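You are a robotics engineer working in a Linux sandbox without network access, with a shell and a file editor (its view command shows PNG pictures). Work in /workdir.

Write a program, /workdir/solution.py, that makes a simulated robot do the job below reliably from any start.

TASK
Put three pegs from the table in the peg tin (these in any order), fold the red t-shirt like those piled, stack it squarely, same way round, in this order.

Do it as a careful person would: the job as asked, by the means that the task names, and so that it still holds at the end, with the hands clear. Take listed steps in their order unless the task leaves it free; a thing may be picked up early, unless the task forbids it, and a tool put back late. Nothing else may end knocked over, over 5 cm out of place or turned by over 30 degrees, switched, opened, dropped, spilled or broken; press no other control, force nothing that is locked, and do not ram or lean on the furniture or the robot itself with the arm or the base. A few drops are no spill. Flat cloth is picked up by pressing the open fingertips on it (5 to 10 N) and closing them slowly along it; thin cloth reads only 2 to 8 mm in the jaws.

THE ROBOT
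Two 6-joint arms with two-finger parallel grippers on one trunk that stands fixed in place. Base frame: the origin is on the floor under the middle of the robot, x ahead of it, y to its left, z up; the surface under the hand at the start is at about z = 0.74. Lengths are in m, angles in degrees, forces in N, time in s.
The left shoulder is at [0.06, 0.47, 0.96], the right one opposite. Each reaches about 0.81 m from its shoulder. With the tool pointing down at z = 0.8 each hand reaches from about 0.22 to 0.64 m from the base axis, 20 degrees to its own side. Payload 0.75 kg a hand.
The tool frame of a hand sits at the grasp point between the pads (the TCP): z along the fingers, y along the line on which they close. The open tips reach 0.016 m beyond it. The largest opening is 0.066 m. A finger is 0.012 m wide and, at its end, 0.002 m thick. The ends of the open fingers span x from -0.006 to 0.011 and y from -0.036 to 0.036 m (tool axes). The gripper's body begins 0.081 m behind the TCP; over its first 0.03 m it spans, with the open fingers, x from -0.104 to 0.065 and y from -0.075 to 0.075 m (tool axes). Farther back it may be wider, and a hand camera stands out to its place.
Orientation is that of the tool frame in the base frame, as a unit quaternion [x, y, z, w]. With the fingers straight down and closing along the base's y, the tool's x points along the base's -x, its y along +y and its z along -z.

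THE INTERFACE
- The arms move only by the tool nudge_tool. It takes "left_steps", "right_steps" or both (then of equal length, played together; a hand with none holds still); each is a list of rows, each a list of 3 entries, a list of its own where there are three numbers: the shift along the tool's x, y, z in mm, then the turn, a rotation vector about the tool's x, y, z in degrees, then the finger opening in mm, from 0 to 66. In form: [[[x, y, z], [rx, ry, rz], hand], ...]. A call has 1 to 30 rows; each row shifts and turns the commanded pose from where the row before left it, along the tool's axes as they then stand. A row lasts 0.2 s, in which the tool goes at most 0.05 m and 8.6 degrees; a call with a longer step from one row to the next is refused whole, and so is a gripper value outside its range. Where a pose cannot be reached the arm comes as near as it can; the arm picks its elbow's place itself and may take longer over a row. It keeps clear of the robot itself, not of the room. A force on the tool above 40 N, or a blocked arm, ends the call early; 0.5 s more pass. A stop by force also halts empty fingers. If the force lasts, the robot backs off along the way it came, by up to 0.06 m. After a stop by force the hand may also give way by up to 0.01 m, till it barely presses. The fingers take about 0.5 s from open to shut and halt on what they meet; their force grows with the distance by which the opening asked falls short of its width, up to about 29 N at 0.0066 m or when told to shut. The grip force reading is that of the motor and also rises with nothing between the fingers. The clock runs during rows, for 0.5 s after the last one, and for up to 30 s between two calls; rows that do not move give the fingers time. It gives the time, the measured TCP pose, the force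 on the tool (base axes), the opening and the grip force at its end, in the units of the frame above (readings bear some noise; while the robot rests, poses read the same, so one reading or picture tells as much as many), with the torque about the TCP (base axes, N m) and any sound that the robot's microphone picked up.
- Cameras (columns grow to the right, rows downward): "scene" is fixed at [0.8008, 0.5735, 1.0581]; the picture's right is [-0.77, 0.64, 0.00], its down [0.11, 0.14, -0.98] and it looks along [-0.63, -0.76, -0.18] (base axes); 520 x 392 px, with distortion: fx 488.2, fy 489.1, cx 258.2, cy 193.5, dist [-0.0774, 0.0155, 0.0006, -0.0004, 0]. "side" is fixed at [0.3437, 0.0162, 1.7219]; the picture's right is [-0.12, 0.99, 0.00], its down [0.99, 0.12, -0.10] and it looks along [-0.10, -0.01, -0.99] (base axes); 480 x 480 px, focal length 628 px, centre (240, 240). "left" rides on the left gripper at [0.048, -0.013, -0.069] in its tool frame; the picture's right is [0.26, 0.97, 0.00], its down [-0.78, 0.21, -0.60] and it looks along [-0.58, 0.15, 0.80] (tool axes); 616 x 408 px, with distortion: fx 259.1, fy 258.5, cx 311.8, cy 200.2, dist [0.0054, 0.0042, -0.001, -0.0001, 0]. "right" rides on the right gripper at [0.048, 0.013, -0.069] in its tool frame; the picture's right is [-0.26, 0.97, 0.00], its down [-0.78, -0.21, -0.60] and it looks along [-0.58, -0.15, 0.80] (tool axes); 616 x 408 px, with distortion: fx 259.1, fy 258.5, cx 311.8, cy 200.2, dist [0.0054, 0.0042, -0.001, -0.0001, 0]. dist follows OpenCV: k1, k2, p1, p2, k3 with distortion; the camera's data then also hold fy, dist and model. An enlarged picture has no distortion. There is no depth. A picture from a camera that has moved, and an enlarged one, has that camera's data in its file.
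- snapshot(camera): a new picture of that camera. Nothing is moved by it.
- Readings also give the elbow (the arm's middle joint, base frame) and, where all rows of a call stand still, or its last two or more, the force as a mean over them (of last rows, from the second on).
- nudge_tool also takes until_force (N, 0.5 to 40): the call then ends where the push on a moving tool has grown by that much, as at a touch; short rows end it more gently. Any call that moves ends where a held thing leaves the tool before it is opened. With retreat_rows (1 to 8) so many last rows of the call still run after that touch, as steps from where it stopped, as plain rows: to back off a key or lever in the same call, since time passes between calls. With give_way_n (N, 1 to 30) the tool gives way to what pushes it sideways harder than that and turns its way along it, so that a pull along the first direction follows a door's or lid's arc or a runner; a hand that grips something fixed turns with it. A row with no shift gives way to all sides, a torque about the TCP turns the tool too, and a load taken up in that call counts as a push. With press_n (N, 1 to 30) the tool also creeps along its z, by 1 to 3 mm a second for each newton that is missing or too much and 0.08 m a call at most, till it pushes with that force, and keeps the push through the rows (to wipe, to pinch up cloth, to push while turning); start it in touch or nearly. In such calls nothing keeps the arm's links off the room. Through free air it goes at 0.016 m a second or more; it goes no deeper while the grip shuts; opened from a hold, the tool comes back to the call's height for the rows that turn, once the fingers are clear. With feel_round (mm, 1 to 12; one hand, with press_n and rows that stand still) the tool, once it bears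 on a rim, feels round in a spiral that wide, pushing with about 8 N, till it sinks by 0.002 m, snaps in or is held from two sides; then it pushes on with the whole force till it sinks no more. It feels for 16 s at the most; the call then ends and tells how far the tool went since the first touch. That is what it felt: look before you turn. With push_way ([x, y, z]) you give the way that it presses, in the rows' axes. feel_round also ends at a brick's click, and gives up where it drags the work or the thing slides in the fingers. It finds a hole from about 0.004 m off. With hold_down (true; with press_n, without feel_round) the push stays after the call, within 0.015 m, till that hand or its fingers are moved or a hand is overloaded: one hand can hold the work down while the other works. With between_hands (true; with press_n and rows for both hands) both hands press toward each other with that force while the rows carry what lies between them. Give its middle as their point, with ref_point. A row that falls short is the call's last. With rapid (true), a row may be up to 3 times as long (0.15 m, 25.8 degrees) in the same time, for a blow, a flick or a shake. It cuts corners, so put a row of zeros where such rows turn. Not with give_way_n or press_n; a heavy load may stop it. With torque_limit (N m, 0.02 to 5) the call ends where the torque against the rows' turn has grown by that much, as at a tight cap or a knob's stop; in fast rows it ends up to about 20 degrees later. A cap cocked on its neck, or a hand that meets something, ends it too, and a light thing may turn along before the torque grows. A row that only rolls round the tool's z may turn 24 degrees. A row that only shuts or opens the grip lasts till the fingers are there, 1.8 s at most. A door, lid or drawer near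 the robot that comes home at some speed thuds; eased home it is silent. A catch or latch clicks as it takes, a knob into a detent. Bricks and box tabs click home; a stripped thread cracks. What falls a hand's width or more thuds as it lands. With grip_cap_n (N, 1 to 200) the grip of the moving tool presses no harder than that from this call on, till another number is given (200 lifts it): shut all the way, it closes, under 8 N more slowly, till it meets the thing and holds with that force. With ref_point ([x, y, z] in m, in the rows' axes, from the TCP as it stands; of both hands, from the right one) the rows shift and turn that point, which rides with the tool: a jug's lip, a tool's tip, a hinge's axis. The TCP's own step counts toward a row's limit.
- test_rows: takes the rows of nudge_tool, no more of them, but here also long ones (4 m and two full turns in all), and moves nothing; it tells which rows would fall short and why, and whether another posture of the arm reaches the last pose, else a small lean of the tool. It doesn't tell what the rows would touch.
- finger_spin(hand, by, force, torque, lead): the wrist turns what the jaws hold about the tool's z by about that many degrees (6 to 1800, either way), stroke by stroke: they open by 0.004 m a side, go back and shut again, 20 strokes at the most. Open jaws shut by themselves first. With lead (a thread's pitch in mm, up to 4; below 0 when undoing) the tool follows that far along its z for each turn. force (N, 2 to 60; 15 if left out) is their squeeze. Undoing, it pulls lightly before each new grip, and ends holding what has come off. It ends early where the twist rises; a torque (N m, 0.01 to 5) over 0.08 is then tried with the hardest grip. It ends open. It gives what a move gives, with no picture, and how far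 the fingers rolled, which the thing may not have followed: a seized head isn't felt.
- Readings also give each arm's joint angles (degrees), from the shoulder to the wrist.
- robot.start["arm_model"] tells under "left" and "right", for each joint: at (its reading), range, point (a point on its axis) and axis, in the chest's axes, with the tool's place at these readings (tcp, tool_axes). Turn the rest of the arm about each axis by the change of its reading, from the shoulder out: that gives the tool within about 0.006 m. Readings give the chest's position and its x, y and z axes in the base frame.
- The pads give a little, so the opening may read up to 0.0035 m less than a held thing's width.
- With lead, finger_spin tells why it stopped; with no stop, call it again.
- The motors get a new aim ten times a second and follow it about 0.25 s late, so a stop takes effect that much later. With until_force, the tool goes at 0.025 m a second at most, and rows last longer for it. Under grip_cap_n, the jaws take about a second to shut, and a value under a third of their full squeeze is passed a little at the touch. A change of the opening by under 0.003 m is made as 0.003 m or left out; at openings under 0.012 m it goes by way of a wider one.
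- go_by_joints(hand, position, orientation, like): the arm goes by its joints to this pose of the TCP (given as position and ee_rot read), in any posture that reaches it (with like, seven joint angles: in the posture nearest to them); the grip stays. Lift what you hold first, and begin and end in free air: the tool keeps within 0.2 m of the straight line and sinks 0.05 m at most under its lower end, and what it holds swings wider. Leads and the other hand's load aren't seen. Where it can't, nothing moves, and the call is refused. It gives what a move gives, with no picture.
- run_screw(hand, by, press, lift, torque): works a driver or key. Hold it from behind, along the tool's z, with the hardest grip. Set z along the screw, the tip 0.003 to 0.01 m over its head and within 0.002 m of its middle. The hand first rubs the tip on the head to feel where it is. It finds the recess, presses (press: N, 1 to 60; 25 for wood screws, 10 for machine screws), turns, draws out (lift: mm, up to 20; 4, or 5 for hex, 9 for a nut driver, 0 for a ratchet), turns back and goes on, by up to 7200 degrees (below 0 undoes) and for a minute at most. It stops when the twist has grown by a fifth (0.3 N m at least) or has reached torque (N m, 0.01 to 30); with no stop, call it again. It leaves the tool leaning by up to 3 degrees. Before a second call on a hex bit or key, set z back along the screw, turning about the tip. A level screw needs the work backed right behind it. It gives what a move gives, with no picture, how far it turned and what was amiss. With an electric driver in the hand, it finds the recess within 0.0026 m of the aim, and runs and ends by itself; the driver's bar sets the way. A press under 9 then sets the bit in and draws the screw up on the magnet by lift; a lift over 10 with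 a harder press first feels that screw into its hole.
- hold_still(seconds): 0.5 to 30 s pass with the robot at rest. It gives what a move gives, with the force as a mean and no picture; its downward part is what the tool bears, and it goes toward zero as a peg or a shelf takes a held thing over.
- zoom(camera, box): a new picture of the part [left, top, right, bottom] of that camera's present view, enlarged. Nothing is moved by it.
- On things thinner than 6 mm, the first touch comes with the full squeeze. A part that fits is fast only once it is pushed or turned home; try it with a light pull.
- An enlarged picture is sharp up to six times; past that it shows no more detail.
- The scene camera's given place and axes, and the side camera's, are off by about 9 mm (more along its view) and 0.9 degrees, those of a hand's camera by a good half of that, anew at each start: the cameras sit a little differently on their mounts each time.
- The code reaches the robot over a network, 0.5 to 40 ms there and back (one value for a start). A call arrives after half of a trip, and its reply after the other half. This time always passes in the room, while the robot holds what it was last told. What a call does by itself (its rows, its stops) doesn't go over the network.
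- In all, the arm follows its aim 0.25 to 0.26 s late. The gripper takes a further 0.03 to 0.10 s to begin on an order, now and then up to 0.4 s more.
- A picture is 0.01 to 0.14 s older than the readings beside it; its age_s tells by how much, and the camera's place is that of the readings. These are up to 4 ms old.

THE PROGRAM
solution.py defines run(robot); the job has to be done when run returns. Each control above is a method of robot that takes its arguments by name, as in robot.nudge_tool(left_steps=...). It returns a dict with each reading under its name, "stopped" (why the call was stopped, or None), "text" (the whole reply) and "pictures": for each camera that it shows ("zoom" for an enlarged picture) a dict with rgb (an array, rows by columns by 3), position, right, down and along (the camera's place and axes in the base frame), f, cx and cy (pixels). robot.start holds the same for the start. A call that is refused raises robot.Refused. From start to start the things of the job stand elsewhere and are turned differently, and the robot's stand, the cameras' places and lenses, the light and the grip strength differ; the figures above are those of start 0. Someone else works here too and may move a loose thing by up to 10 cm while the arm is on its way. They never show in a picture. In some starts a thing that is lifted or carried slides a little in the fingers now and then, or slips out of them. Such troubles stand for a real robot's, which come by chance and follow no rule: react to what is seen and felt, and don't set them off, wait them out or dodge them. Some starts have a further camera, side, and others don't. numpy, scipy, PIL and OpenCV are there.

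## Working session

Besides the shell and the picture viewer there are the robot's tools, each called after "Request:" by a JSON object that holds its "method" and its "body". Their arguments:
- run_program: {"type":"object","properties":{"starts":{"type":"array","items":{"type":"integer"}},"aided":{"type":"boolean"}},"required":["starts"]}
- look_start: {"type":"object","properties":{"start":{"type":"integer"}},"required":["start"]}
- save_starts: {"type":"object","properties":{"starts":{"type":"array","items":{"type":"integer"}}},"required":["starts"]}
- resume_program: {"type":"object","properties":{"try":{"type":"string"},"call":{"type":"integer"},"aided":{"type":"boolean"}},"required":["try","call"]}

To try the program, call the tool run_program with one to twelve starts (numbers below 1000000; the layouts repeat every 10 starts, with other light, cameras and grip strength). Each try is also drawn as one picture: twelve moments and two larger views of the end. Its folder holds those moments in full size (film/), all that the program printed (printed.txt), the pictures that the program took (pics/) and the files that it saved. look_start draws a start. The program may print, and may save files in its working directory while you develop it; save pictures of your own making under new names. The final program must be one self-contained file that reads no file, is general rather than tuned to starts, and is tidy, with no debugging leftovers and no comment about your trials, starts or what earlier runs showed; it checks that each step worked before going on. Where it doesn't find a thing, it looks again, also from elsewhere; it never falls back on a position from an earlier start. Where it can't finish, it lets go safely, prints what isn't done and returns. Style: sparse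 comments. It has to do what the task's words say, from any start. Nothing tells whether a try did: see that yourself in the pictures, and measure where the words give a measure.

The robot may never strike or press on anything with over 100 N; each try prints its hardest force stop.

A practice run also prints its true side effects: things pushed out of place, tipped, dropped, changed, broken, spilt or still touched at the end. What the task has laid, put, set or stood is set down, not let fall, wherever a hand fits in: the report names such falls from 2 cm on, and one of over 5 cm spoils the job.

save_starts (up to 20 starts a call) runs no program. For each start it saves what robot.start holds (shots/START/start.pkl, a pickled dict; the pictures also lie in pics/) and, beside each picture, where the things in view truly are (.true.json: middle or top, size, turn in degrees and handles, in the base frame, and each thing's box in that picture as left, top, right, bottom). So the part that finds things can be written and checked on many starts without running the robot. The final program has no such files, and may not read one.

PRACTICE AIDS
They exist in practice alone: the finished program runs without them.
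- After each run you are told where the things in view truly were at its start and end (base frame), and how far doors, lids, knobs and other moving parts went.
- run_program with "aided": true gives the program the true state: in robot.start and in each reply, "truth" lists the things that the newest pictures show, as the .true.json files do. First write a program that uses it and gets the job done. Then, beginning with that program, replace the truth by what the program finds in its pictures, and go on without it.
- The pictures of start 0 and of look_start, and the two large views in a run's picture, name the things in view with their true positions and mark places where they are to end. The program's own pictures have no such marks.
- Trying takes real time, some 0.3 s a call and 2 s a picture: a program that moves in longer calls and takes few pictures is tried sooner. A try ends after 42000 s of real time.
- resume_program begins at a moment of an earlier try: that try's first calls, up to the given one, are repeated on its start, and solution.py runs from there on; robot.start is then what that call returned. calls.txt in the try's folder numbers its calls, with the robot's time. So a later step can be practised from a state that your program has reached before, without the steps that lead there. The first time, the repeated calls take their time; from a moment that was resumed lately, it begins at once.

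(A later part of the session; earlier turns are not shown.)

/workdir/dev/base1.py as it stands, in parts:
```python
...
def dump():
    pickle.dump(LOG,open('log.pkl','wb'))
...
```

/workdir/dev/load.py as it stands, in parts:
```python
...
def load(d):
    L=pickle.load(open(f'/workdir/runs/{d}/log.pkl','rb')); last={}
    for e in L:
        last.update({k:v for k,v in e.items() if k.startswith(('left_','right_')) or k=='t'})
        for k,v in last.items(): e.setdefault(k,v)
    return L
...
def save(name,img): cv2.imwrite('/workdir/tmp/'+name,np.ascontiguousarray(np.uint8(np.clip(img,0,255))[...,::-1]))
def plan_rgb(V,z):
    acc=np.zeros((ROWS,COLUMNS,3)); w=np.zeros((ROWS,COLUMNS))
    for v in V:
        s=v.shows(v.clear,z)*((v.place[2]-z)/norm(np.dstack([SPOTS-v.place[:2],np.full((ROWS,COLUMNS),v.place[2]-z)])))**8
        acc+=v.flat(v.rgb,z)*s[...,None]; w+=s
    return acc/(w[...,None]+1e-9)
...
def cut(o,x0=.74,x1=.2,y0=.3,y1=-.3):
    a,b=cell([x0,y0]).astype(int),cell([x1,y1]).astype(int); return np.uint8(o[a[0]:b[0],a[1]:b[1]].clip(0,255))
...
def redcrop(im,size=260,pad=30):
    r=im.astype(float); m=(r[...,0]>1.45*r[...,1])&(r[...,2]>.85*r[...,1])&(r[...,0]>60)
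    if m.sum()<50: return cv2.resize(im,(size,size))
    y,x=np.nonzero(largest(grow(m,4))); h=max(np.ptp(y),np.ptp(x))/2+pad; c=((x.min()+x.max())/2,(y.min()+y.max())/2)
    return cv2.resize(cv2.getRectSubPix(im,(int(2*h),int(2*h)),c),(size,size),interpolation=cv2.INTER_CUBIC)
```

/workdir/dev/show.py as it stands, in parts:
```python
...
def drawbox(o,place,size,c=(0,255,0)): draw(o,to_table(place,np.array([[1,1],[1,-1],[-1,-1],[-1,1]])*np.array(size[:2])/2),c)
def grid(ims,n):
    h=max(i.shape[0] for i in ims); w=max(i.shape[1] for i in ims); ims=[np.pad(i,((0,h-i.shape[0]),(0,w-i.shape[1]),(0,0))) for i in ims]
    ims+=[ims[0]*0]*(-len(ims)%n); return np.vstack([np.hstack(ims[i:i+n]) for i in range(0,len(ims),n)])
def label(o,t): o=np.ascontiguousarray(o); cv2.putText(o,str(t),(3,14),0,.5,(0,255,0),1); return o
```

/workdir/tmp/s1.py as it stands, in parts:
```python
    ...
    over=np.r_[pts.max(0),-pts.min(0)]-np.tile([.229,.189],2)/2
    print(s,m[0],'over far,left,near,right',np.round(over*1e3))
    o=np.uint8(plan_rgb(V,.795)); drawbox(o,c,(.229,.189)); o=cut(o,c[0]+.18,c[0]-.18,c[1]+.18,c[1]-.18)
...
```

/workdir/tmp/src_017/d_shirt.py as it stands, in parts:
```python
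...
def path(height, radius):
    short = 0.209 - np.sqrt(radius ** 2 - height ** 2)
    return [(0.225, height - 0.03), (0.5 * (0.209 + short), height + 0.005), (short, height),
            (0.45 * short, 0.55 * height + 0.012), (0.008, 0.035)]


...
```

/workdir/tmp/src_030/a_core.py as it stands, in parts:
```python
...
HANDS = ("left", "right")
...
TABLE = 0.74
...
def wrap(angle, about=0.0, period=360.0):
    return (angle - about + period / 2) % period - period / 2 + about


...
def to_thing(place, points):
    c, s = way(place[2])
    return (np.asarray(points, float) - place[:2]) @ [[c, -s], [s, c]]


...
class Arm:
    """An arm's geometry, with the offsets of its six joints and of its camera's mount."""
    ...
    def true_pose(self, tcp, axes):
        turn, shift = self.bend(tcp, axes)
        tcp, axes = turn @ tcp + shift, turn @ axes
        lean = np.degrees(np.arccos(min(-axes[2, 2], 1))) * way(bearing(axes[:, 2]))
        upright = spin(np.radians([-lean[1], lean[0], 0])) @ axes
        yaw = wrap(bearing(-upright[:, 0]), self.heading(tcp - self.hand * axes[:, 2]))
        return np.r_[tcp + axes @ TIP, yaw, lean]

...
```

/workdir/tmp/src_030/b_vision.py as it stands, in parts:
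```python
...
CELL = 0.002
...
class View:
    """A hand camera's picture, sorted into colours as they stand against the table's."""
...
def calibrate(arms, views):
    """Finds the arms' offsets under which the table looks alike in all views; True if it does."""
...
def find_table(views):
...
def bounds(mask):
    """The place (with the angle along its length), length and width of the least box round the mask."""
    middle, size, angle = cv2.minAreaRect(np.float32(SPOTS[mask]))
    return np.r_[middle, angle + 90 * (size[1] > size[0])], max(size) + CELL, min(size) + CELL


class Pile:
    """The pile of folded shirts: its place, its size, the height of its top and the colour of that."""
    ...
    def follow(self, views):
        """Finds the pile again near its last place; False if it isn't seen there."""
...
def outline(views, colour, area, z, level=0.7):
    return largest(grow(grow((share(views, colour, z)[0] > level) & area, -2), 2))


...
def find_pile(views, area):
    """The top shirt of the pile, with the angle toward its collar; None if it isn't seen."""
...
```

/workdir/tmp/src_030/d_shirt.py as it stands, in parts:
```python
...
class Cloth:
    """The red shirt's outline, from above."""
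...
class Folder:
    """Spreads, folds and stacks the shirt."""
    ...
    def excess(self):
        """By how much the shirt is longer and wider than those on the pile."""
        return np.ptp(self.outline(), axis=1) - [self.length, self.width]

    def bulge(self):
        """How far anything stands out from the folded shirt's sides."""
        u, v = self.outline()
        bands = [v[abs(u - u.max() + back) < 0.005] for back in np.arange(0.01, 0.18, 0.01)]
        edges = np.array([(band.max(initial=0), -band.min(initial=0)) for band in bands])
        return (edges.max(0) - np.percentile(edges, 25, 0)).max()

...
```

Request:
{"method": "save_starts", "body": {"starts": [76,77,78,79,80,81,82,83,84,85,86,87]}}

```text
shots/76: start.pkl, pics/000_scene.true.json, pics/000_right.true.json, pics/000_left.true.json, pics/000_side.true.json
shots/77: start.pkl, pics/000_scene.true.json, pics/000_right.true.json, pics/000_left.true.json, pics/000_side.true.json
shots/78: start.pkl, pics/000_scene.true.json, pics/000_right.true.json, pics/000_left.true.json, pics/000_side.true.json
shots/79: start.pkl, pics/000_scene.true.json, pics/000_right.true.json, pics/000_left.true.json, pics/000_side.true.json
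shots/80: start.pkl, pics/000_scene.true.json, pics/000_right.true.json, pics/000_left.true.json, pics/000_side.true.json
shots/81: start.pkl, pics/000_scene.true.json, pics/000_right.true.json, pics/000_left.true.json, pics/000_side.true.json
shots/82: start.pkl, pics/000_scene.true.json, pics/000_right.true.json, pics/000_left.true.json, pics/000_side.true.json
shots/83: start.pkl, pics/000_scene.true.json, pics/000_right.true.json, pics/000_left.true.json, pics/000_side.true.json
shots/84: start.pkl, pics/000_scene.true.json, pics/000_right.true.json, pics/000_left.true.json, pics/000_side.true.json
shots/85: start.pkl, pics/000_scene.true.json, pics/000_right.true.json, pics/000_left.true.json, pics/000_side.true.json
shots/86: start.pkl, pics/000_scene.true.json, pics/000_right.true.json, pics/000_left.true.json, pics/000_side.true.json
shots/87: start.pkl, pics/000_scene.true.json, pics/000_right.true.json, pics/000_left.true.json, pics/000_side.true.json
```

```bash
cd /workdir && cat dev/show.py; cat dev/spy.py | head -80; cat dev/exp19.py; cat dev/build.sh dev/rbuild.sh; cat dev/state.py
```

```text
def classes(v):
    o=np.dstack([np.exp(v.grey)*.5]*3)
    for m,c in((v.wood,(90,130,150)),(v.tin,(255,255,255)),(v.red,(0,0,255)),(v.blue,(255,0,0)),(v.yellow,(0,255,255)),(~v.clear,(60,0,60))): o[m]=c
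    return np.uint8(o)
def plan_view(V,z=TABLE+.01):
    o=np.zeros((ROWS,COLUMNS,3))
    for n,c in(('wood',(90,130,150)),('tin',(255,255,255)),('red',(0,0,255)),('blue',(255,0,0)),('yellow',(0,255,255))):
        o+=share(V,n,z)[0][...,None]*c
    return np.uint8(np.clip(o,0,255))
def draw(o,xy,c=(0,255,0),closed=True):
    p=np.int32(np.rint(cell(np.atleast_2d(xy))[:,::-1]))
    if len(p)==1: cv2.circle(o,tuple(p[0].tolist()),3,c,1)
    else: cv2.polylines(o,[p],closed,c,1)
def drawbox(o,place,size,c=(0,255,0)): draw(o,to_table(place,np.array([[1,1],[1,-1],[-1,-1],[-1,1]])*np.array(size[:2])/2),c)
def grid(ims,n):
    h=max(i.shape[0] for i in ims); w=max(i.shape[1] for i in ims); ims=[np.pad(i,((0,h-i.shape[0]),(0,w-i.shape[1]),(0,0))) for i in ims]
    ims+=[ims[0]*0]*(-len(ims)%n); return np.vstack([np.hstack(ims[i:i+n]) for i in range(0,len(ims),n)])
def label(o,t): o=np.ascontiguousarray(o); cv2.putText(o,str(t),(3,14),0,.5,(0,255,0),1); return o


# dev only: records every call
import pickle as _pk, time as _tm, traceback as _tb, sys as _sys
_LOG=[]; _TXT=[]; _T0=_tm.time(); _G={'spy':None,'stage':'','n':0}
class _Late(BaseException): pass
def _fmt(x):
    if isinstance(x,(np.ndarray,float)): return str(np.round(x,3).tolist())
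    if isinstance(x,dict): return '{'+', '.join(f'{k}:{_fmt(v)}' for k,v in x.items())+'}'
    if isinstance(x,(tuple,list)): return '('+' '.join(map(_fmt,x))+')'
    return str(x)
def say(*a):
    _TXT.append(' '.join(map(_fmt,a)))
    with open('log.txt','a') as f: f.write(_TXT[-1]+'\n')
def _dump(): _pk.dump(_LOG,open('log.pkl','wb'))
def _who():
    return '<'.join([f.name for f in _tb.extract_stack()[::-1] if f.name not in('<lambda>','_slip','_who','note','call','move','look','<listcomp>','<dictcomp>','travel','can','run','_run','_w','look_from')][:4])
class Spy:
    def __init__(s,r):
        s.r=r; s.Refused=r.Refused; s.start=r.start; s.n=0; s.body=None; s.truth={}; s.note(r.start,'start',{})
    def note(s,o,name,kw):
        e={k:v for k,v in o.items() if k!='pictures'}; e.update(n=s.n,call=name,who=_who(),kw=kw,pictures={})
        for c,p in (o.get('pictures') or {}).items():
            e['pictures'][c]=dict(p,rgb=None,jpg=cv2.imencode('.jpg',p['rgb'],[cv2.IMWRITE_JPEG_QUALITY,97,cv2.IMWRITE_JPEG_SAMPLING_FACTOR,cv2.IMWRITE_JPEG_SAMPLING_FACTOR_444])[1])
        if s.body: e['offsets']={h:a.offsets.copy() for h,a in s.body.arm.items()}
        for t in o.get('truth') or []: s.truth[t['name']]=t
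        _LOG.append(e)
    def __getattr__(s,name):
        def call(**kw):
            if _tm.time()-_T0>LIMIT: raise _Late()
            try: o=getattr(s.r,name)(**kw)
            except s.r.Refused as x: say('REFUSED',name,_who(),x); raise
            s.n+=1; s.note(o,name,kw)
            if name=='test_rows' and 'fall short' in o['text']: say(f'#{s.n}',_who(),o['text'][:150].replace('\n',' '))
            return o
        return call
def peek(tag,cams=('side','scene')):
    spy=_G['spy']
    for c in cams:
        if c in spy.start['pictures']: spy.snapshot(camera=c); _LOG[-1]['tag']=tag
    t=spy.truth.get('red t-shirt')
    if t: say('   PEEK',tag,{k:v for k,v in t.items() if k not in('name','corners')})
def _wrap(cls,name,after=None,before=None):
    f=getattr(cls,name)
    def _w(self,*a,**k):
        n=len(_LOG); t=_tm.process_time()
        if before: before(self,a,k)
        r=f(self,*a,**k)
        if after: after(self,a,k,r,n)
        return r
    setattr(cls,name,_w)
_mv=Body.move; FAULTS=[]
import re as _re
def _slip(body,plan,f):
    n=max(int(f[2]*len(next(iter(plan.values())))),1); say('FAULT',f,n)
    body.now=body.robot.nudge_tool(**{h+'_steps':[r for r,_ in rows[:n]] for h,rows in plan.items()})
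    for h,rows in plan.items(): (_,_,body.grip[h]),body.sent[h]=rows[n-1]
    hs=[h for h in f[3] if h in plan]; here={h:body.aim(h) for h in hs}
    _mv(body,leg({h:p+.003*UP for h,p in here.items()},dict.fromkeys(hs,30),rows=2),leg({h:backed(p,.03*abs(frame(p)[1][2,2])) for h,p in here.items()},rows=3),leg({h:backed(p,.04*abs(frame(p)[1][2,2])) for h,p in here.items()},dict.fromkeys(hs,0),rows=3))
    return False
def move(body,*legs,**kw):
    spy=_G['spy']; spy.body=body; who=_who()
    plan=body.plan(legs); goal={h:body.arm[h].true_pose(*r[-1][1]) for h,r in plan.items()}
    hit=None
    for f in FAULTS:
        if _re.match(f[0],who):
            f[1]-=1
            if f[1]==0: hit=f
    ok=_slip(body,plan,hit) if hit else _mv(body,*legs,**kw); o=body.now
    say(f"#{spy.n} {who} rows {len(next(iter(plan.values())))} t {o['t']} real {_tm.time()-_T0:.0f}",'' if ok else f"FAILED {o['stopped']}",*[f"\n     {h[0]} {np.round(g[:3],3).tolist()} {np.round(g[3:]).tolist()} e {np.round((body.at(h)-g)[:3]*1e3).tolist()} F {o[h+'_force']} w {o[h+'_gripper_width']*1e3:.1f}" for h,g in goal.items()])
    first=who.split('<')[0]
    if first in('hang','lower','draw_onto_pile','lay_over','turn_over','shake_out'):
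        _G['n']+=1; peek(f"{_G['stage']}>{first}{_G['n']}",('scene',))
    if any(k in who for k in CLOSE) and first in('pinch',):
        for h in plan: spy.snapshot(camera=h); _LOG[-1]['close']=(_G['stage'],who)
    return ok
Body.move=move
def _seen(self,a,k,r,n):
    _G['k']=_G.get('k',0)+1; _G['n']=0
    tag=_G['stage']=f"{_G['k']}"+'.'+_who().split('<')[1]
def peek(tag,cams=()): pass
CLOSE=(); LIMIT=16000
#!/bin/sh
# usage: dev/build.sh dev/expN.py
cd /workdir; cat src/[a-y]_*.py dev/ids.py dev/spy.py $1 > solution.py; python -m pyflakes solution.py 2>/dev/null; python -c "import ast;ast.parse(open('solution.py').read())"
#!/bin/sh
cd /workdir; cat src/[a-y]_*.py dev/ids.py dev/spy.py dev/exp19.py dev/st.py $1 > solution.py; python -c "import ast;ast.parse(open('solution.py').read())"
# usage: RUN_startN call  -> dev/st.py (state for a resumed try)
exec(open('/workdir/dev/load.py').read())
import re,zlib,base64
d,N=sys.argv[1],int(sys.argv[2]); L=load(d); txt=open(f'/workdir/runs/{d}/log.txt').read()
E=[e for e in L if e['n']<=N]
arms={h:Arm(h,L[0]) for h in HANDS}
rd=lambda e,h:(np.array(e[h+'_position']),Rotation.from_quat(e[h+'_ee_rot']).as_matrix())
sent={h:rd(L[0],h) for h in HANDS}; grip={h:66. for h in HANDS}
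for e in E[1:]:
    if e['call']!='nudge_tool': continue
    for h in HANDS:
        for sh,tu,w in e['kw'].get(h+'_steps') or []:
            p,R=sent[h]; sent[h]=(p+R@np.array(sh)/1000,R@spin(np.radians(tu))); grip[h]=w
        if h+'_steps' in e['kw'] and (e['stopped'] or 'out of reach' in e['text']): sent[h]=rd(e,h)
for h in HANDS: arms[h].offsets=E[-1]['offsets'][h]
V=views_of(L,[dict(e,offsets=E[-1]['offsets']) for e in L if e['who'].startswith('survey') and e['pictures']]); table=find_table(V)
tag=[e['tag'] for e in E if e.get('tag')][-1]
m=re.search(r'SEE '+re.escape(tag)+r' .*place (\[.*?\]) pile (\[.*?\])',txt)
pm=re.search(r'pile (\[.*?\]) (\S+) (\S+) (\S+) tin (\[.*?\])',txt)
cloth=Cloth(tagged(L,tag),table,TABLE+.004,.55)
S=dict(arms={h:{k:np.asarray(v).tolist() for k,v in a.__dict__.items()} for h,a in arms.items()},sent={h:[x.tolist() for x in v] for h,v in sent.items()},grip=grip,
  table=np.packbits(table).tobytes(),mask=np.packbits(cloth.mask).tobytes(),place=eval(m[1]),pile=eval(m[2]),size=[float(pm[k]) for k in(2,3,4)],tin=eval(pm[5]),
  now={k:v for k,v in E[-1].items() if k.startswith(('left_','right_'))})
open('/workdir/dev/st.py','w').write('_ST='+repr(base64.b64encode(zlib.compress(repr(S).encode())).decode())+'''
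def restore(robot):
    import zlib,base64
    S=eval(zlib.decompress(base64.b64decode(_ST)))
    un=lambda b:np.unpackbits(np.frombuffer(b,np.uint8))[:ROWS*COLUMNS].reshape(ROWS,COLUMNS)>0
    body=Body.__new__(Body); body.robot=robot; body.now={**S['now'],**robot.start}; body.arm={}
    for h in HANDS:
        a=body.arm[h]=Arm.__new__(Arm); a.__dict__.update({k:np.array(v) for k,v in S['arms'][h].items()})
    body.sent={h:tuple(map(np.array,v)) for h,v in S['sent'].items()}; body.grip=S['grip']; robot.body=body
    room=Room.__new__(Room); room.body=body; room.table=un(S['table']); room.pile_home=room.tin_home=None; room.pegs=[]; room.skew=np.zeros(3); room.push_height=.0085
    room.tin=np.array(S['tin']); p=room.pile=Pile.__new__(Pile); p.place=np.array(S['pile']); p.length,p.width,p.z=S['size']; p.colour='yellow'
    f=Folder(room); f.place=f.flat_place=np.array(S['place']); c=f.cloth=Cloth.__new__(Cloth); c.mask=un(S['mask']); c.points=SPOTS[c.mask]; c.face_up=False
    say('RESUMED',{h:body.at(h) for h in HANDS},{h:body.aim(h) for h in HANDS},list(robot.start))
    return room,f
def run(robot):
    spy=_G['spy']=Spy(robot)
    try: trial(*restore(spy))
    except _Late: say("LATE")
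    except Exception: say(_tb.format_exc()); print(_tb.format_exc()[-600:])
    _dump()
''')
print(tag,S['place'],S['pile'],S['size'],{h:arms[h].true_pose(*sent[h]).round(3) for h in HANDS},table.sum())
```

```bash
cd /workdir && cat > dev/clean.py <<'E'
# loader for clean runs (pics only)
exec(open('/workdir/dev/load.py').read())
import json,os
class Try:
    def __init__(s,run,n):
        s.d=f'/workdir/runs/{run}_start{n}/pics'; s.n=n
        st=s.start=pickle.load(open(f'/workdir/shots/{n}/start.pkl','rb'))
        s.arms={h:Arm(h,st) for h in HANDS}; s.mount={}
        for h in HANDS:
            p=st['pictures'][h]; R=Rotation.from_quat(st[h+'_ee_rot']).as_matrix()
            s.mount[h]=(R.T@(np.array(p['position'])-st[h+'_position']),R.T@s.axes(p))
        s.names=sorted(os.path.basename(f)[:-4] for f in glob.glob(s.d+'/*.png') if not os.path.basename(f).startswith('000'))
        s.meta={k:json.load(open(f'{s.d}/{k}.json')) for k in s.names}
        c=f'/workdir/tmp/cal_{run}_{n}.pkl'
        if not os.path.exists(c):
            V=[s.view(k) for k in s.names[:12]]; ok=calibrate(list(s.arms.values()),V); table=find_table(V); pile=find_pile(V,table)
            pickle.dump(({h:a.offsets for h,a in s.arms.items()},table,pile.__dict__,ok),open(c,'wb'))
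        off,s.table,pd,s.ok=pickle.load(open(c,'rb'))
        for h in HANDS: s.arms[h].offsets=off[h]
        s.pile=Pile.__new__(Pile); s.pile.__dict__.update(pd)
    @staticmethod
    def axes(p): return Rotation.from_matrix(np.array([p['right'],p['down'],p['along']]).T).as_matrix()
    def reading(s,k):
        h=k.split('_')[1]; p=s.meta[k]; R=s.axes(p)@s.mount[h][1].T
        return np.array(p['position'])-R@s.mount[h][0],R
    def pose(s,k): return s.arms[k.split('_')[1]].true_pose(*s.reading(k))
    def view(s,k):
        h=k.split('_')[1]; p=dict(s.meta[k]); p['rgb']=np.ascontiguousarray(cv2.imread(f'{s.d}/{k}.png')[...,::-1])
        v=View(p,s.arms[h],s.reading(k)); v.rgb=cv2.undistort(p['rgb'],v.lens,np.array(p.get('dist',[0.]*5))); v.hand=h; v.name=k
        return v
    def sees(s):
        out=[]
        for i,k in enumerate(s.names[:-5]):
            if i>=12 and k.endswith('left'):
                a,b=s.pose(k),s.pose(s.names[i+4])
                if abs(a[0]-.27)<.02 and abs(a[3])<8 and abs(b[3]+45)<8 and abs(b[0]-.36)<.025 and s.names[i+4].endswith('left'): out.append(s.names[i:i+6])
        return out
    def stack_check(s):
        for i in range(len(s.names)-1,12,-1):
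            k=s.names[i]; p=s.pose(k)
            if k.endswith('right') and abs(p[3])<7 and abs(p[4]+18)<6 and abs(p[2]-1.07)<.025 and p[1]>-.15: return s.names[i-5:i+1],s.names[i-9:i-5]
E
cat > tmp/c1.py <<'E'
exec(open('/workdir/dev/clean.py').read())
run=sys.argv[1]; ims=[]
for n in map(int,sys.argv[2].split(',')):
    T=Try(run,n); S=T.sees(); chk,before=T.stack_check()
    pile=T.pile; Vb=[T.view(k) for k in before]
    pile.place=np.r_[T.pose(chk[-1])[:2]-.02,0.]; ok=pile.follow(Vb); c=pile.place
    V=[T.view(k) for k in chk if k.endswith('right')]
    cl=Cloth(V,T.table,pile.z+.012,.6); pts=to_thing(c,cl.points)
    over=np.r_[pts.max(0),-pts.min(0)]-np.tile([.229,.189],2)/2
    print(n,T.ok,len(S),'sees; pile',ok,np.round(c,3),round(pile.z,3),'over far,left,near,right',np.round(over*1e3),flush=True)
    o=np.uint8(plan_rgb(V,.795)); drawbox(o,c,(.229,.189)); o=cut(o,c[0]+.18,c[0]-.18,c[1]+.18,c[1]-.18)
    ims.append(label(cv2.resize(o,(380,380),interpolation=cv2.INTER_CUBIC),f'{n}'))
save(sys.argv[3],grid(ims,3))
E
(python tmp/c1.py 030 76,77,78,79,80,81 a.png > tmp/o1.txt 2>&1 &) ; python tmp/c1.py 030 82,83,84,85,86,87 b.png; sleep 8; cat tmp/o1.txt
```

```text
Traceback (most recent call last):
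  File "/workdir/tmp/c1.py", line 4, in <module>
    T=Try(run,n); S=T.sees(); chk,before=T.stack_check()
                              ^^^^^^^^^^
TypeError: cannot unpack non-iterable NoneType object
Traceback (most recent call last):
  File "/workdir/tmp/c1.py", line 4, in <module>
    T=Try(run,n); S=T.sees(); chk,before=T.stack_check()
                              ^^^^^^^^^^
TypeError: cannot unpack non-iterable NoneType object
```

```bash
cd /workdir && python - <<'E'
exec(open('/workdir/dev/clean.py').read())
T=Try('030',82); print(T.ok,T.pile.place,T.pile.z)
for k in T.names[-46:]: print(k,np.round(T.pose(k),2))
E
```

```text
True [ 0.38238155 -0.49178844 28.4120488 ] 0.778
234_right [ 0.27 -0.13  1.07  0.05 -7.81 -0.43]
236_left [ 0.4   0.15  1.04  0.46 -8.31 -0.36]
237_right [ 0.4  -0.13  1.04  0.14 -7.96 -0.22]
239_left [  0.36   0.17   1.02 -44.57  -6.36   5.52]
240_right [ 0.36 -0.15  1.02 44.24 -6.21 -6.2 ]
249_left [ 0.27  0.15  1.06 -0.24 -8.51  0.52]
250_right [ 0.27 -0.13  1.06 -0.81 -8.31 -1.13]
252_left [ 0.4   0.15  1.04  0.13 -8.25 -0.46]
253_right [ 0.4  -0.13  1.04  0.16 -8.06 -0.3 ]
255_left [  0.36   0.17   1.02 -44.41  -6.52   5.34]
256_right [ 0.36 -0.15  1.01 44.47 -6.11 -6.39]
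258_left [ 3.400e-01  1.700e-01  1.040e+00 -8.494e+01 -3.900e-01 -4.000e-02]
259_right [  0.3   -0.43   1.02 -38.06 -11.58   9.87]
262_left [ 3.400e-01  1.700e-01  1.040e+00 -8.498e+01 -4.100e-01 -2.000e-02]
263_right [  0.3   -0.54   1.02  31.2  -12.69  -6.96]
273_left [ 3.20e-01  1.80e-01  1.04e+00 -8.63e+01 -1.00e-02 -4.50e-01]
274_right [  0.25  -0.33   1.02 -12.38 -14.48   3.65]
276_left [ 3.200e-01  1.700e-01  1.040e+00 -8.636e+01 -2.000e-02 -4.200e-01]
277_right [  0.29  -0.43   1.02  57.66  -8.05 -12.29]
287_left [ 3.200e-01  1.800e-01  1.040e+00 -8.483e+01  4.000e-02 -5.400e-01]
288_right [  0.25  -0.2    1.02  11.53 -14.46  -3.15]
290_left [ 3.200e-01  1.800e-01  1.040e+00 -8.498e+01 -3.000e-02 -4.600e-01]
291_right [  0.33  -0.27   1.02  81.13  -2.35 -14.79]
300_left [  0.32   0.31   1.04 -84.39   0.21  -1.08]
301_right [  0.26  -0.03   1.02  24.04 -13.24  -6.45]
304_left [  0.32   0.31   1.04 -84.38   0.16  -1.06]
305_right [ 3.500e-01 -9.000e-02  1.020e+00  9.400e+01  1.110e+00 -1.519e+01]
317_left [  0.32   0.3    1.03 -84.16  -0.83  -0.62]
318_right [  0.26  -0.04   1.02  22.76 -13.54  -6.53]
320_left [  0.32   0.3    1.03 -84.16  -0.77  -0.68]
321_right [ 3.500e-01 -9.000e-02  1.020e+00  9.376e+01  1.210e+00 -1.538e+01]
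323_left [  0.32   0.3    1.03 -84.16  -0.64  -0.75]
324_right [ 0.37  0.03  1.06  0.6  -2.6  24.19]
334_left [  0.32   0.17   1.04 -85.7   -0.09  -0.22]
335_right [  0.25  -0.25   1.02   3.25 -14.67  -1.13]
337_left [  0.32   0.17   1.04 -85.77  -0.09  -0.13]
338_right [  0.32  -0.34   1.02  73.36  -4.44 -14.38]
348_left [ 3.400e-01  1.800e-01  1.040e+00 -8.457e+01  2.000e-02 -5.800e-01]
349_right [  0.31  -0.42   1.02 -37.71 -11.9    9.6 ]
351_left [ 3.400e-01  1.700e-01  1.040e+00 -8.472e+01 -5.000e-02 -4.800e-01]
352_right [  0.3   -0.54   1.02  32.49 -12.73  -7.01]
354_left [  0.45   0.17   1.04 -64.97  -0.15  -0.65]
355_right [ 0.52 -0.35  1.02 14.63 -6.49 -1.26]
357_left [  0.45   0.17   1.04 -64.94  -0.11  -0.73]
364_left [  0.45   0.17   1.04 -56.83  -0.32  -0.58]
365_right [ 0.51 -0.26  1.01 25.77 -3.66 -1.06]
```

```bash
cd /workdir && sed -i 's/if k.endswith(.right.) and abs(p\[3\])<7 and abs(p\[4\]+18)<6 and abs(p\[2\]-1.07)<.025 and p\[1\]>-.15:/if k.endswith("right") and abs(p[3])<9 and abs(p[2]-1.07)<.025 and p[1]>-.1:/' dev/clean.py && sed -i 's/pile.place=np.r_\[T.pose(chk\[-1\])\[:2\]-.02,0.\]/pile.place=np.r_[.34,0.,0.]/' tmp/c1.py && (python tmp/c1.py 030 76,77,78,79,80,81 a.png > tmp/o1.txt 2>&1 &) ; python tmp/c1.py 030 82,83,84,85,86,87 b.png; sleep 8; cat tmp/o1.txt
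```

```text
82 True 9 sees; pile True [3.490e-01 3.000e-03 3.366e+00] 0.778 over far,left,near,right [ 3.  8. -1. -2.]
83 True 9 sees; pile True [ 0.361 -0.018  7.108] 0.778 over far,left,near,right [-6.  6.  3. -5.]
84 True 9 sees; pile True [ 0.343 -0.005 -2.551] 0.778 over far,left,near,right [-1.  7.  0. -7.]
85 True 9 sees; pile True [ 0.349 -0.007  2.893] 0.778 over far,left,near,right [ 5. 12.  0. -2.]
86 True 9 sees; pile True [ 0.35  -0.006  2.551] 0.782 over far,left,near,right [-2. 10. -1. 14.]
87 True 9 sees; pile True [ 0.339 -0.007  3.548] 0.778 over far,left,near,right [ 9. 11.  3.  4.]
76 True 9 sees; pile True [ 0.344 -0.008  2.415] 0.778 over far,left,near,right [-5.  5.  1.  5.]
77 True 12 sees; pile True [ 0.347 -0.022  4.037] 0.778 over far,left,near,right [ 9. 11. -1.  6.]
78 True 9 sees; pile True [ 0.36  -0.019  6.343] 0.778 over far,left,near,right [8. 3. 1. 9.]
79 True 9 sees; pile True [0.351 0.01  3.742] 0.782 over far,left,near,right [ 1. 10.  3. 13.]
80 True 9 sees; pile True [0.366 0.008 1.354] 0.778 over far,left,near,right [ 9.  7. -3.  0.]
81 True 11 sees; pile True [ 0.352 -0.034  8.655] 0.778 over far,left,near,right [ 7. -6.  3. -5.]
```

View /workdir/tmp/a.png

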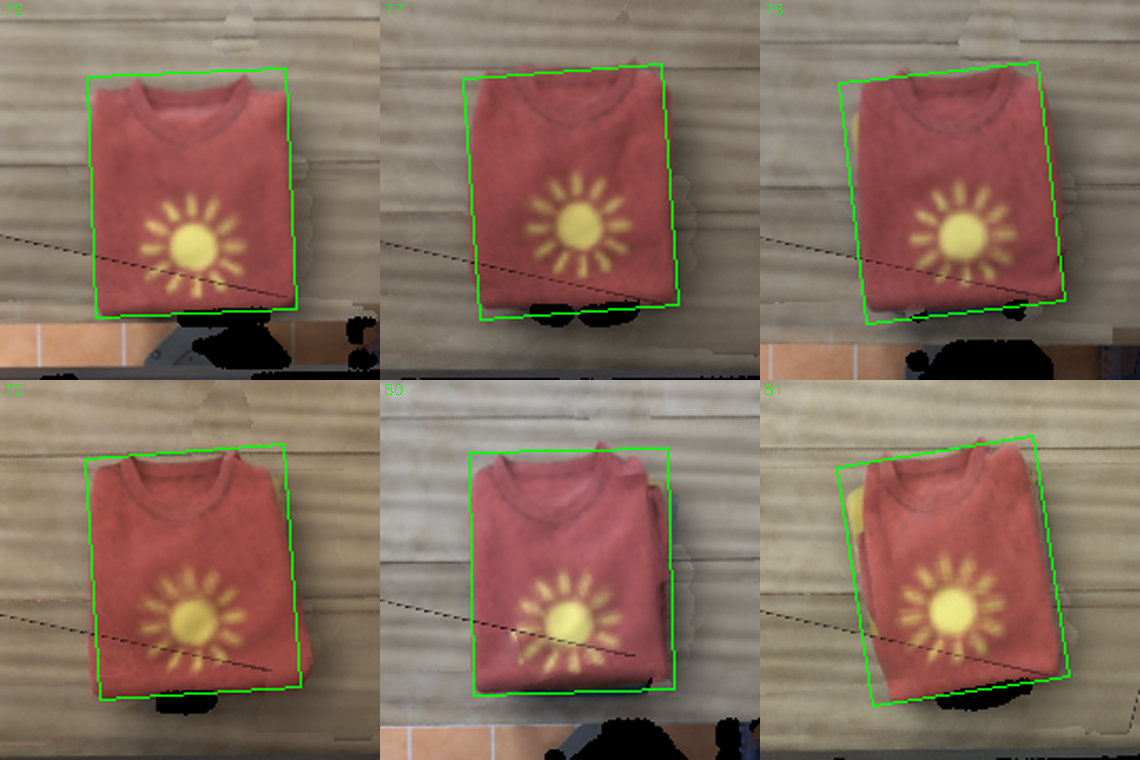

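View /workdir/tmp/b.png

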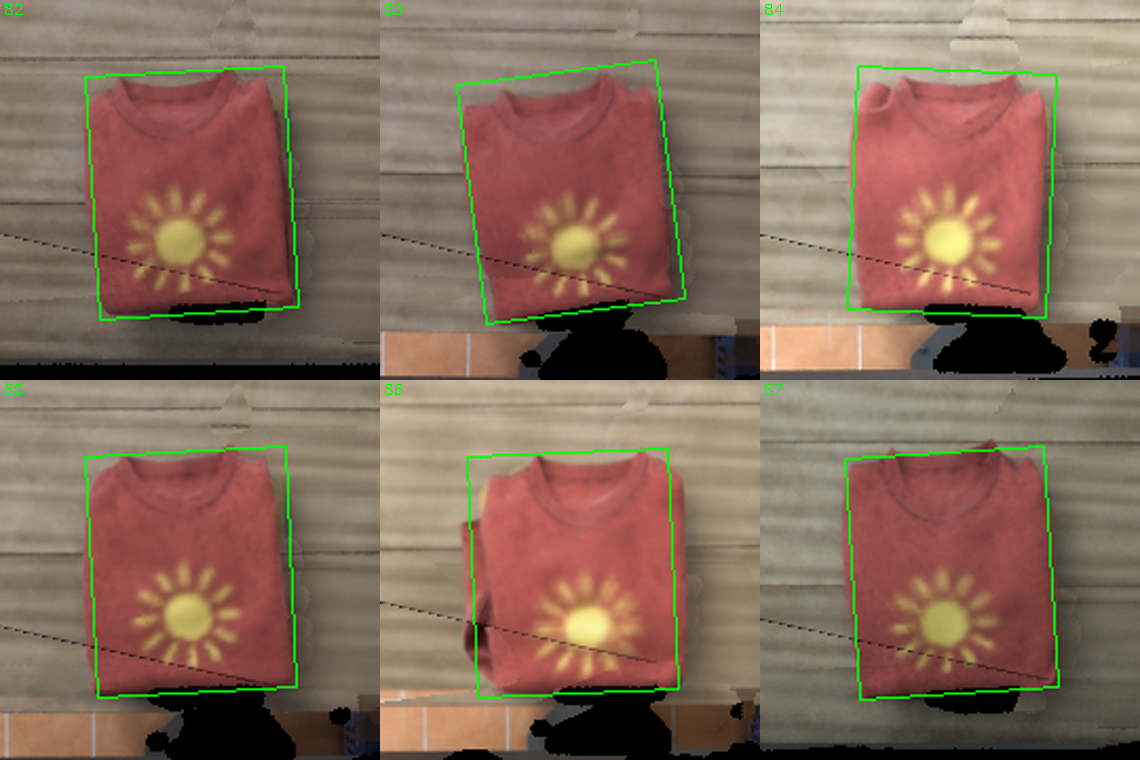

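```bash
cd /workdir && cat > tmp/c2.py <<'E'
exec(open('/workdir/dev/clean.py').read())
run=sys.argv[1]; ims=[]
for n in map(int,sys.argv[2].split(',')):
    T=Try(run,n); chk,before=T.stack_check()
    after=T.names[T.names.index(chk[-1])+1:]
    last=[k for k in after if k.endswith('right') and T.pose(k)[1]<-.3 and T.pose(k)[0]<.45][-2:]
    sc=cv2.imread(sorted(glob.glob(f'/workdir/runs/{run}_start{n}/film/*.png'))[-1])[...,::-1]
    for im in [T.view(chk[0]).rgb,sc[150:330,54:234]]+[T.view(k).rgb for k in last]:
        ims.append(label(redcrop(np.ascontiguousarray(im),190,14) if im.shape[0]>200 else cv2.resize(im,(190,190)),n))
save(sys.argv[3],grid(ims,8))
E
python tmp/c2.py 030 76,77,78,79,80,81,82,83,84,85,86,87 a.png
```

```text
(no output)
```

View /workdir/tmp/a.png

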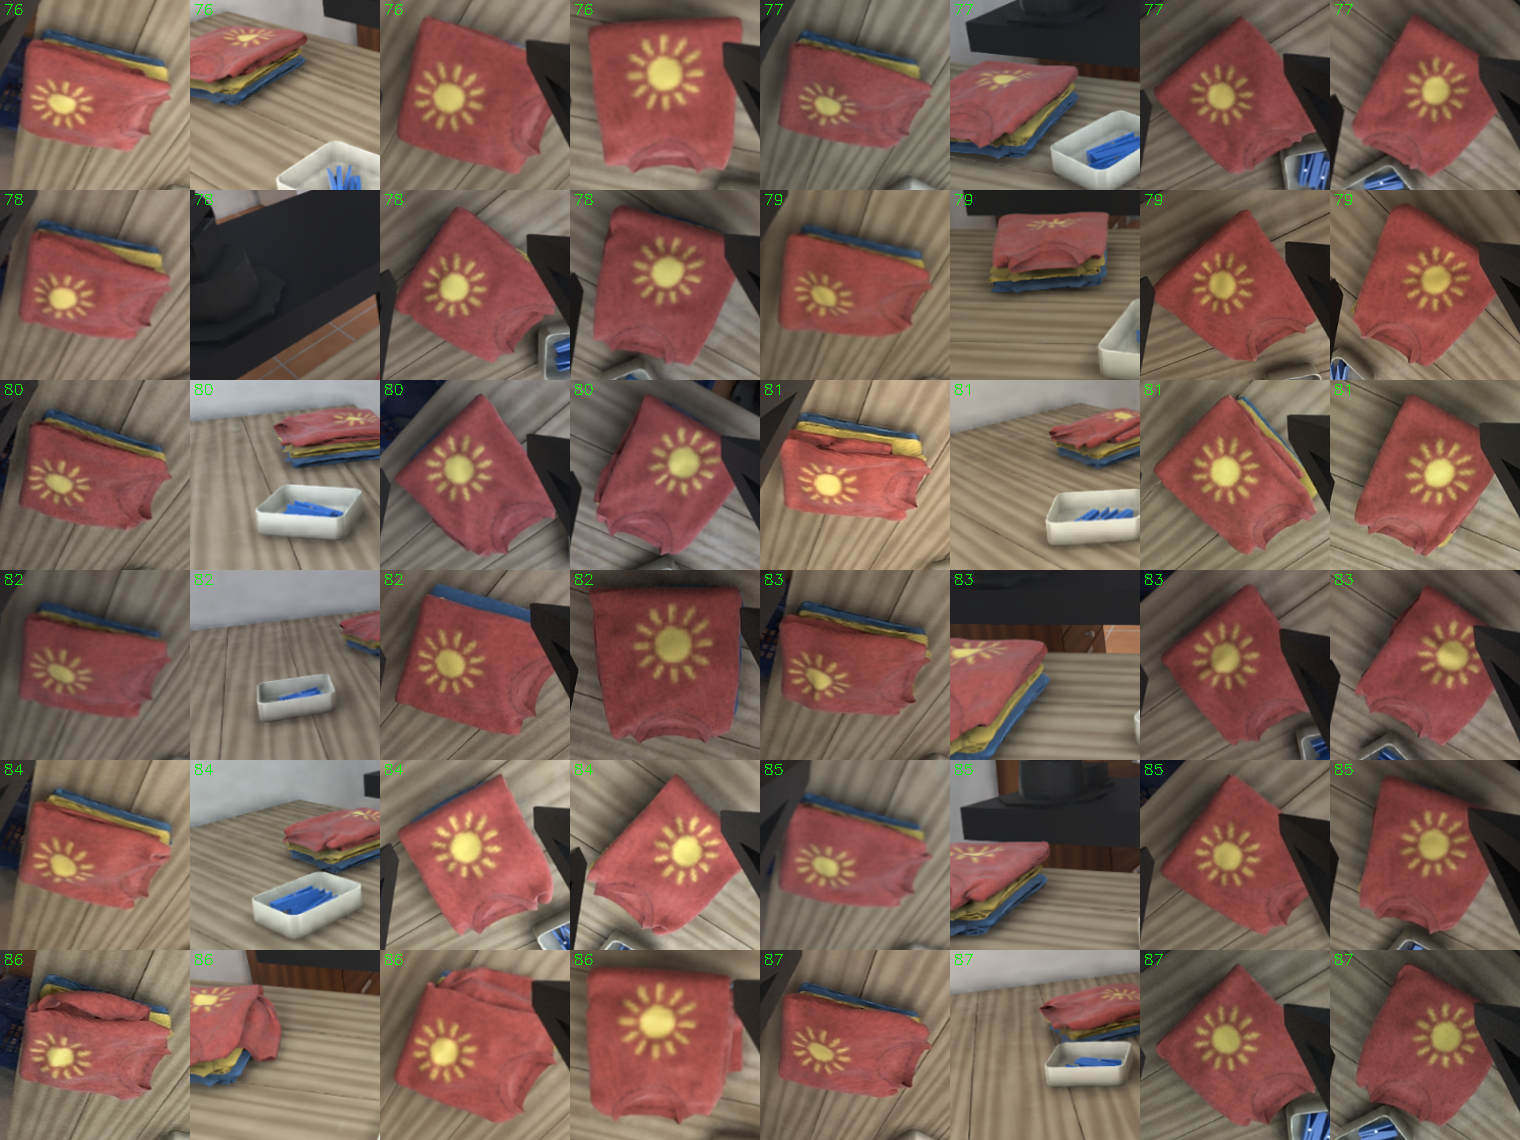

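```bash
cd /workdir; cat > tmp/c3.py <<'E'
exec(open('/workdir/dev/clean.py').read())
run=sys.argv[1]; ims=[]
for n in map(int,sys.argv[2].split(',')):
    T=Try(run,n); S=T.sees()
    for k,names in enumerate(S[-int(sys.argv[4]):]):
        V=[T.view(x) for x in names]
        o=cut(plan_rgb(V,.748),.72,.2,.24,-.24); ims.append(label(cv2.resize(o,None,fx=1.5,fy=1.5,interpolation=cv2.INTER_CUBIC),f'{n} {names[0]}'))
save(sys.argv[3],grid(ims,4))
E
python tmp/c3.py 030 86 a.png 8
```

```text
(no output)
```

View /workdir/tmp/a.png

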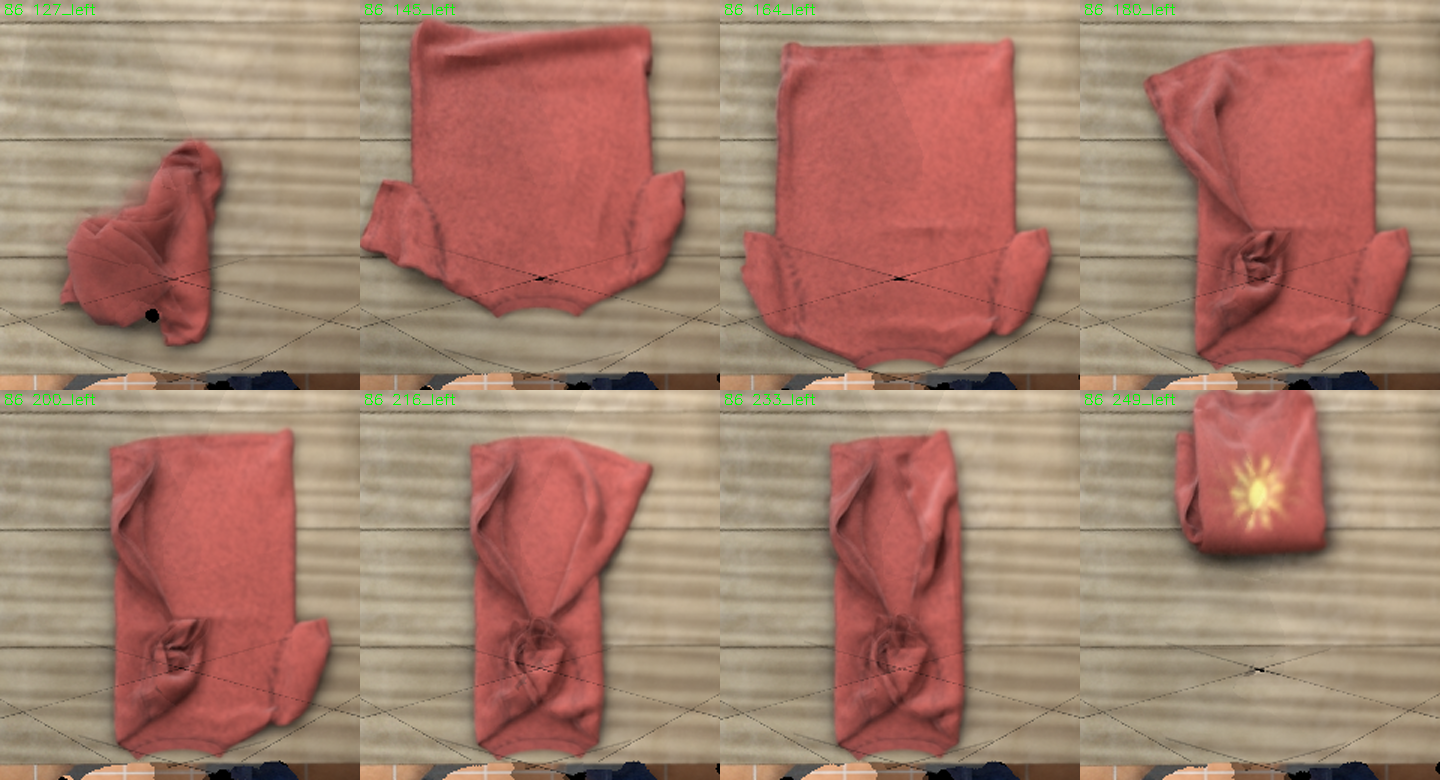

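```bash
cd /workdir && cat > tmp/c4.py <<'E'
exec(open('/workdir/dev/clean.py').read())
run=sys.argv[1]; ims=[]
for n in map(int,sys.argv[2].split(',')):
    T=Try(run,n); S=T.sees()
    V=[T.view(x) for x in S[-2]]; a=cut(plan_rgb(V,.748),.70,.2,.13,-.13)
    V=[T.view(x) for x in S[-1]]; b=cut(plan_rgb(V,.755),.76,.44,.13,-.13)
    f=Folder.__new__(Folder); f.length,f.width=T.pile.length+.007,T.pile.width+.006
    f.cloth=Cloth(V,T.table,TABLE+.012,.7); p=bounds(f.cloth.mask)[0]; f.place=np.r_[p[:2],wrap(p[2],180,90)]
    print(n,len(S),'LW',np.round([f.length,f.width],3),'excess',np.round(f.excess()*1e3),'bulge',round(f.bulge()*1e3),'fill',round(len(f.cloth.points)*CELL**2/np.ptp(f.outline(),axis=1).prod(),2),np.round(f.place,3))
    ims.append(label(cv2.resize(np.vstack([b,a]),None,fx=1.75,fy=1.75,interpolation=cv2.INTER_CUBIC),f'{n}'))
save(sys.argv[3],grid(ims,6))
E
python tmp/c4.py 030 76,77,78,79,80,81,82,83,84,85,86,87 a.png
```

```text
76 9 LW [0.228 0.192] excess [-9. -1.] bulge 7 fill 0.9 [6.05000e-01 2.30000e-02 1.84399e+02]
77 12 LW [0.23  0.189] excess [ 5. -6.] bulge 3 fill 0.9 [6.23000e-01 1.00000e-03 1.83576e+02]
78 9 LW [0.228 0.19 ] excess [5. 4.] bulge 11 fill 0.86 [6.16000e-01 2.00000e-02 1.87125e+02]
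79 9 LW [0.227 0.189] excess [ 2. 15.] bulge 17 fill 0.84 [6.16000e-01 2.10000e-02 1.81005e+02]
80 9 LW [0.229 0.189] excess [-5. -7.] bulge 6 fill 0.86 [6.2e-01 1.3e-02 1.8e+02]
81 11 LW [0.23  0.189] excess [  1. -18.] bulge 5 fill 0.9 [6.18000e-01 6.00000e-03 1.87125e+02]
82 9 LW [0.23  0.191] excess [-15.  -8.] bulge 7 fill 0.92 [6.15000e-01 2.10000e-02 1.82386e+02]
83 9 LW [0.228 0.187] excess [-7. -3.] bulge 10 fill 0.87 [6.13000e-01 8.00000e-03 1.85492e+02]
84 9 LW [0.228 0.188] excess [ -8. -16.] bulge 4 fill 0.92 [6.06e-01 4.00e-03 1.80e+02]
85 9 LW [0.229 0.189] excess [-3.  0.] bulge 10 fill 0.88 [6.15000e-01 1.70000e-02 1.82603e+02]
86 9 LW [0.226 0.19 ] excess [7. 9.] bulge 8 fill 0.85 [6.16000e-01 1.80000e-02 1.83814e+02]
87 9 LW [0.23 0.19] excess [4. 0.] bulge 5 fill 0.9 [6.06000e-01 3.00000e-03 1.81193e+02]
```

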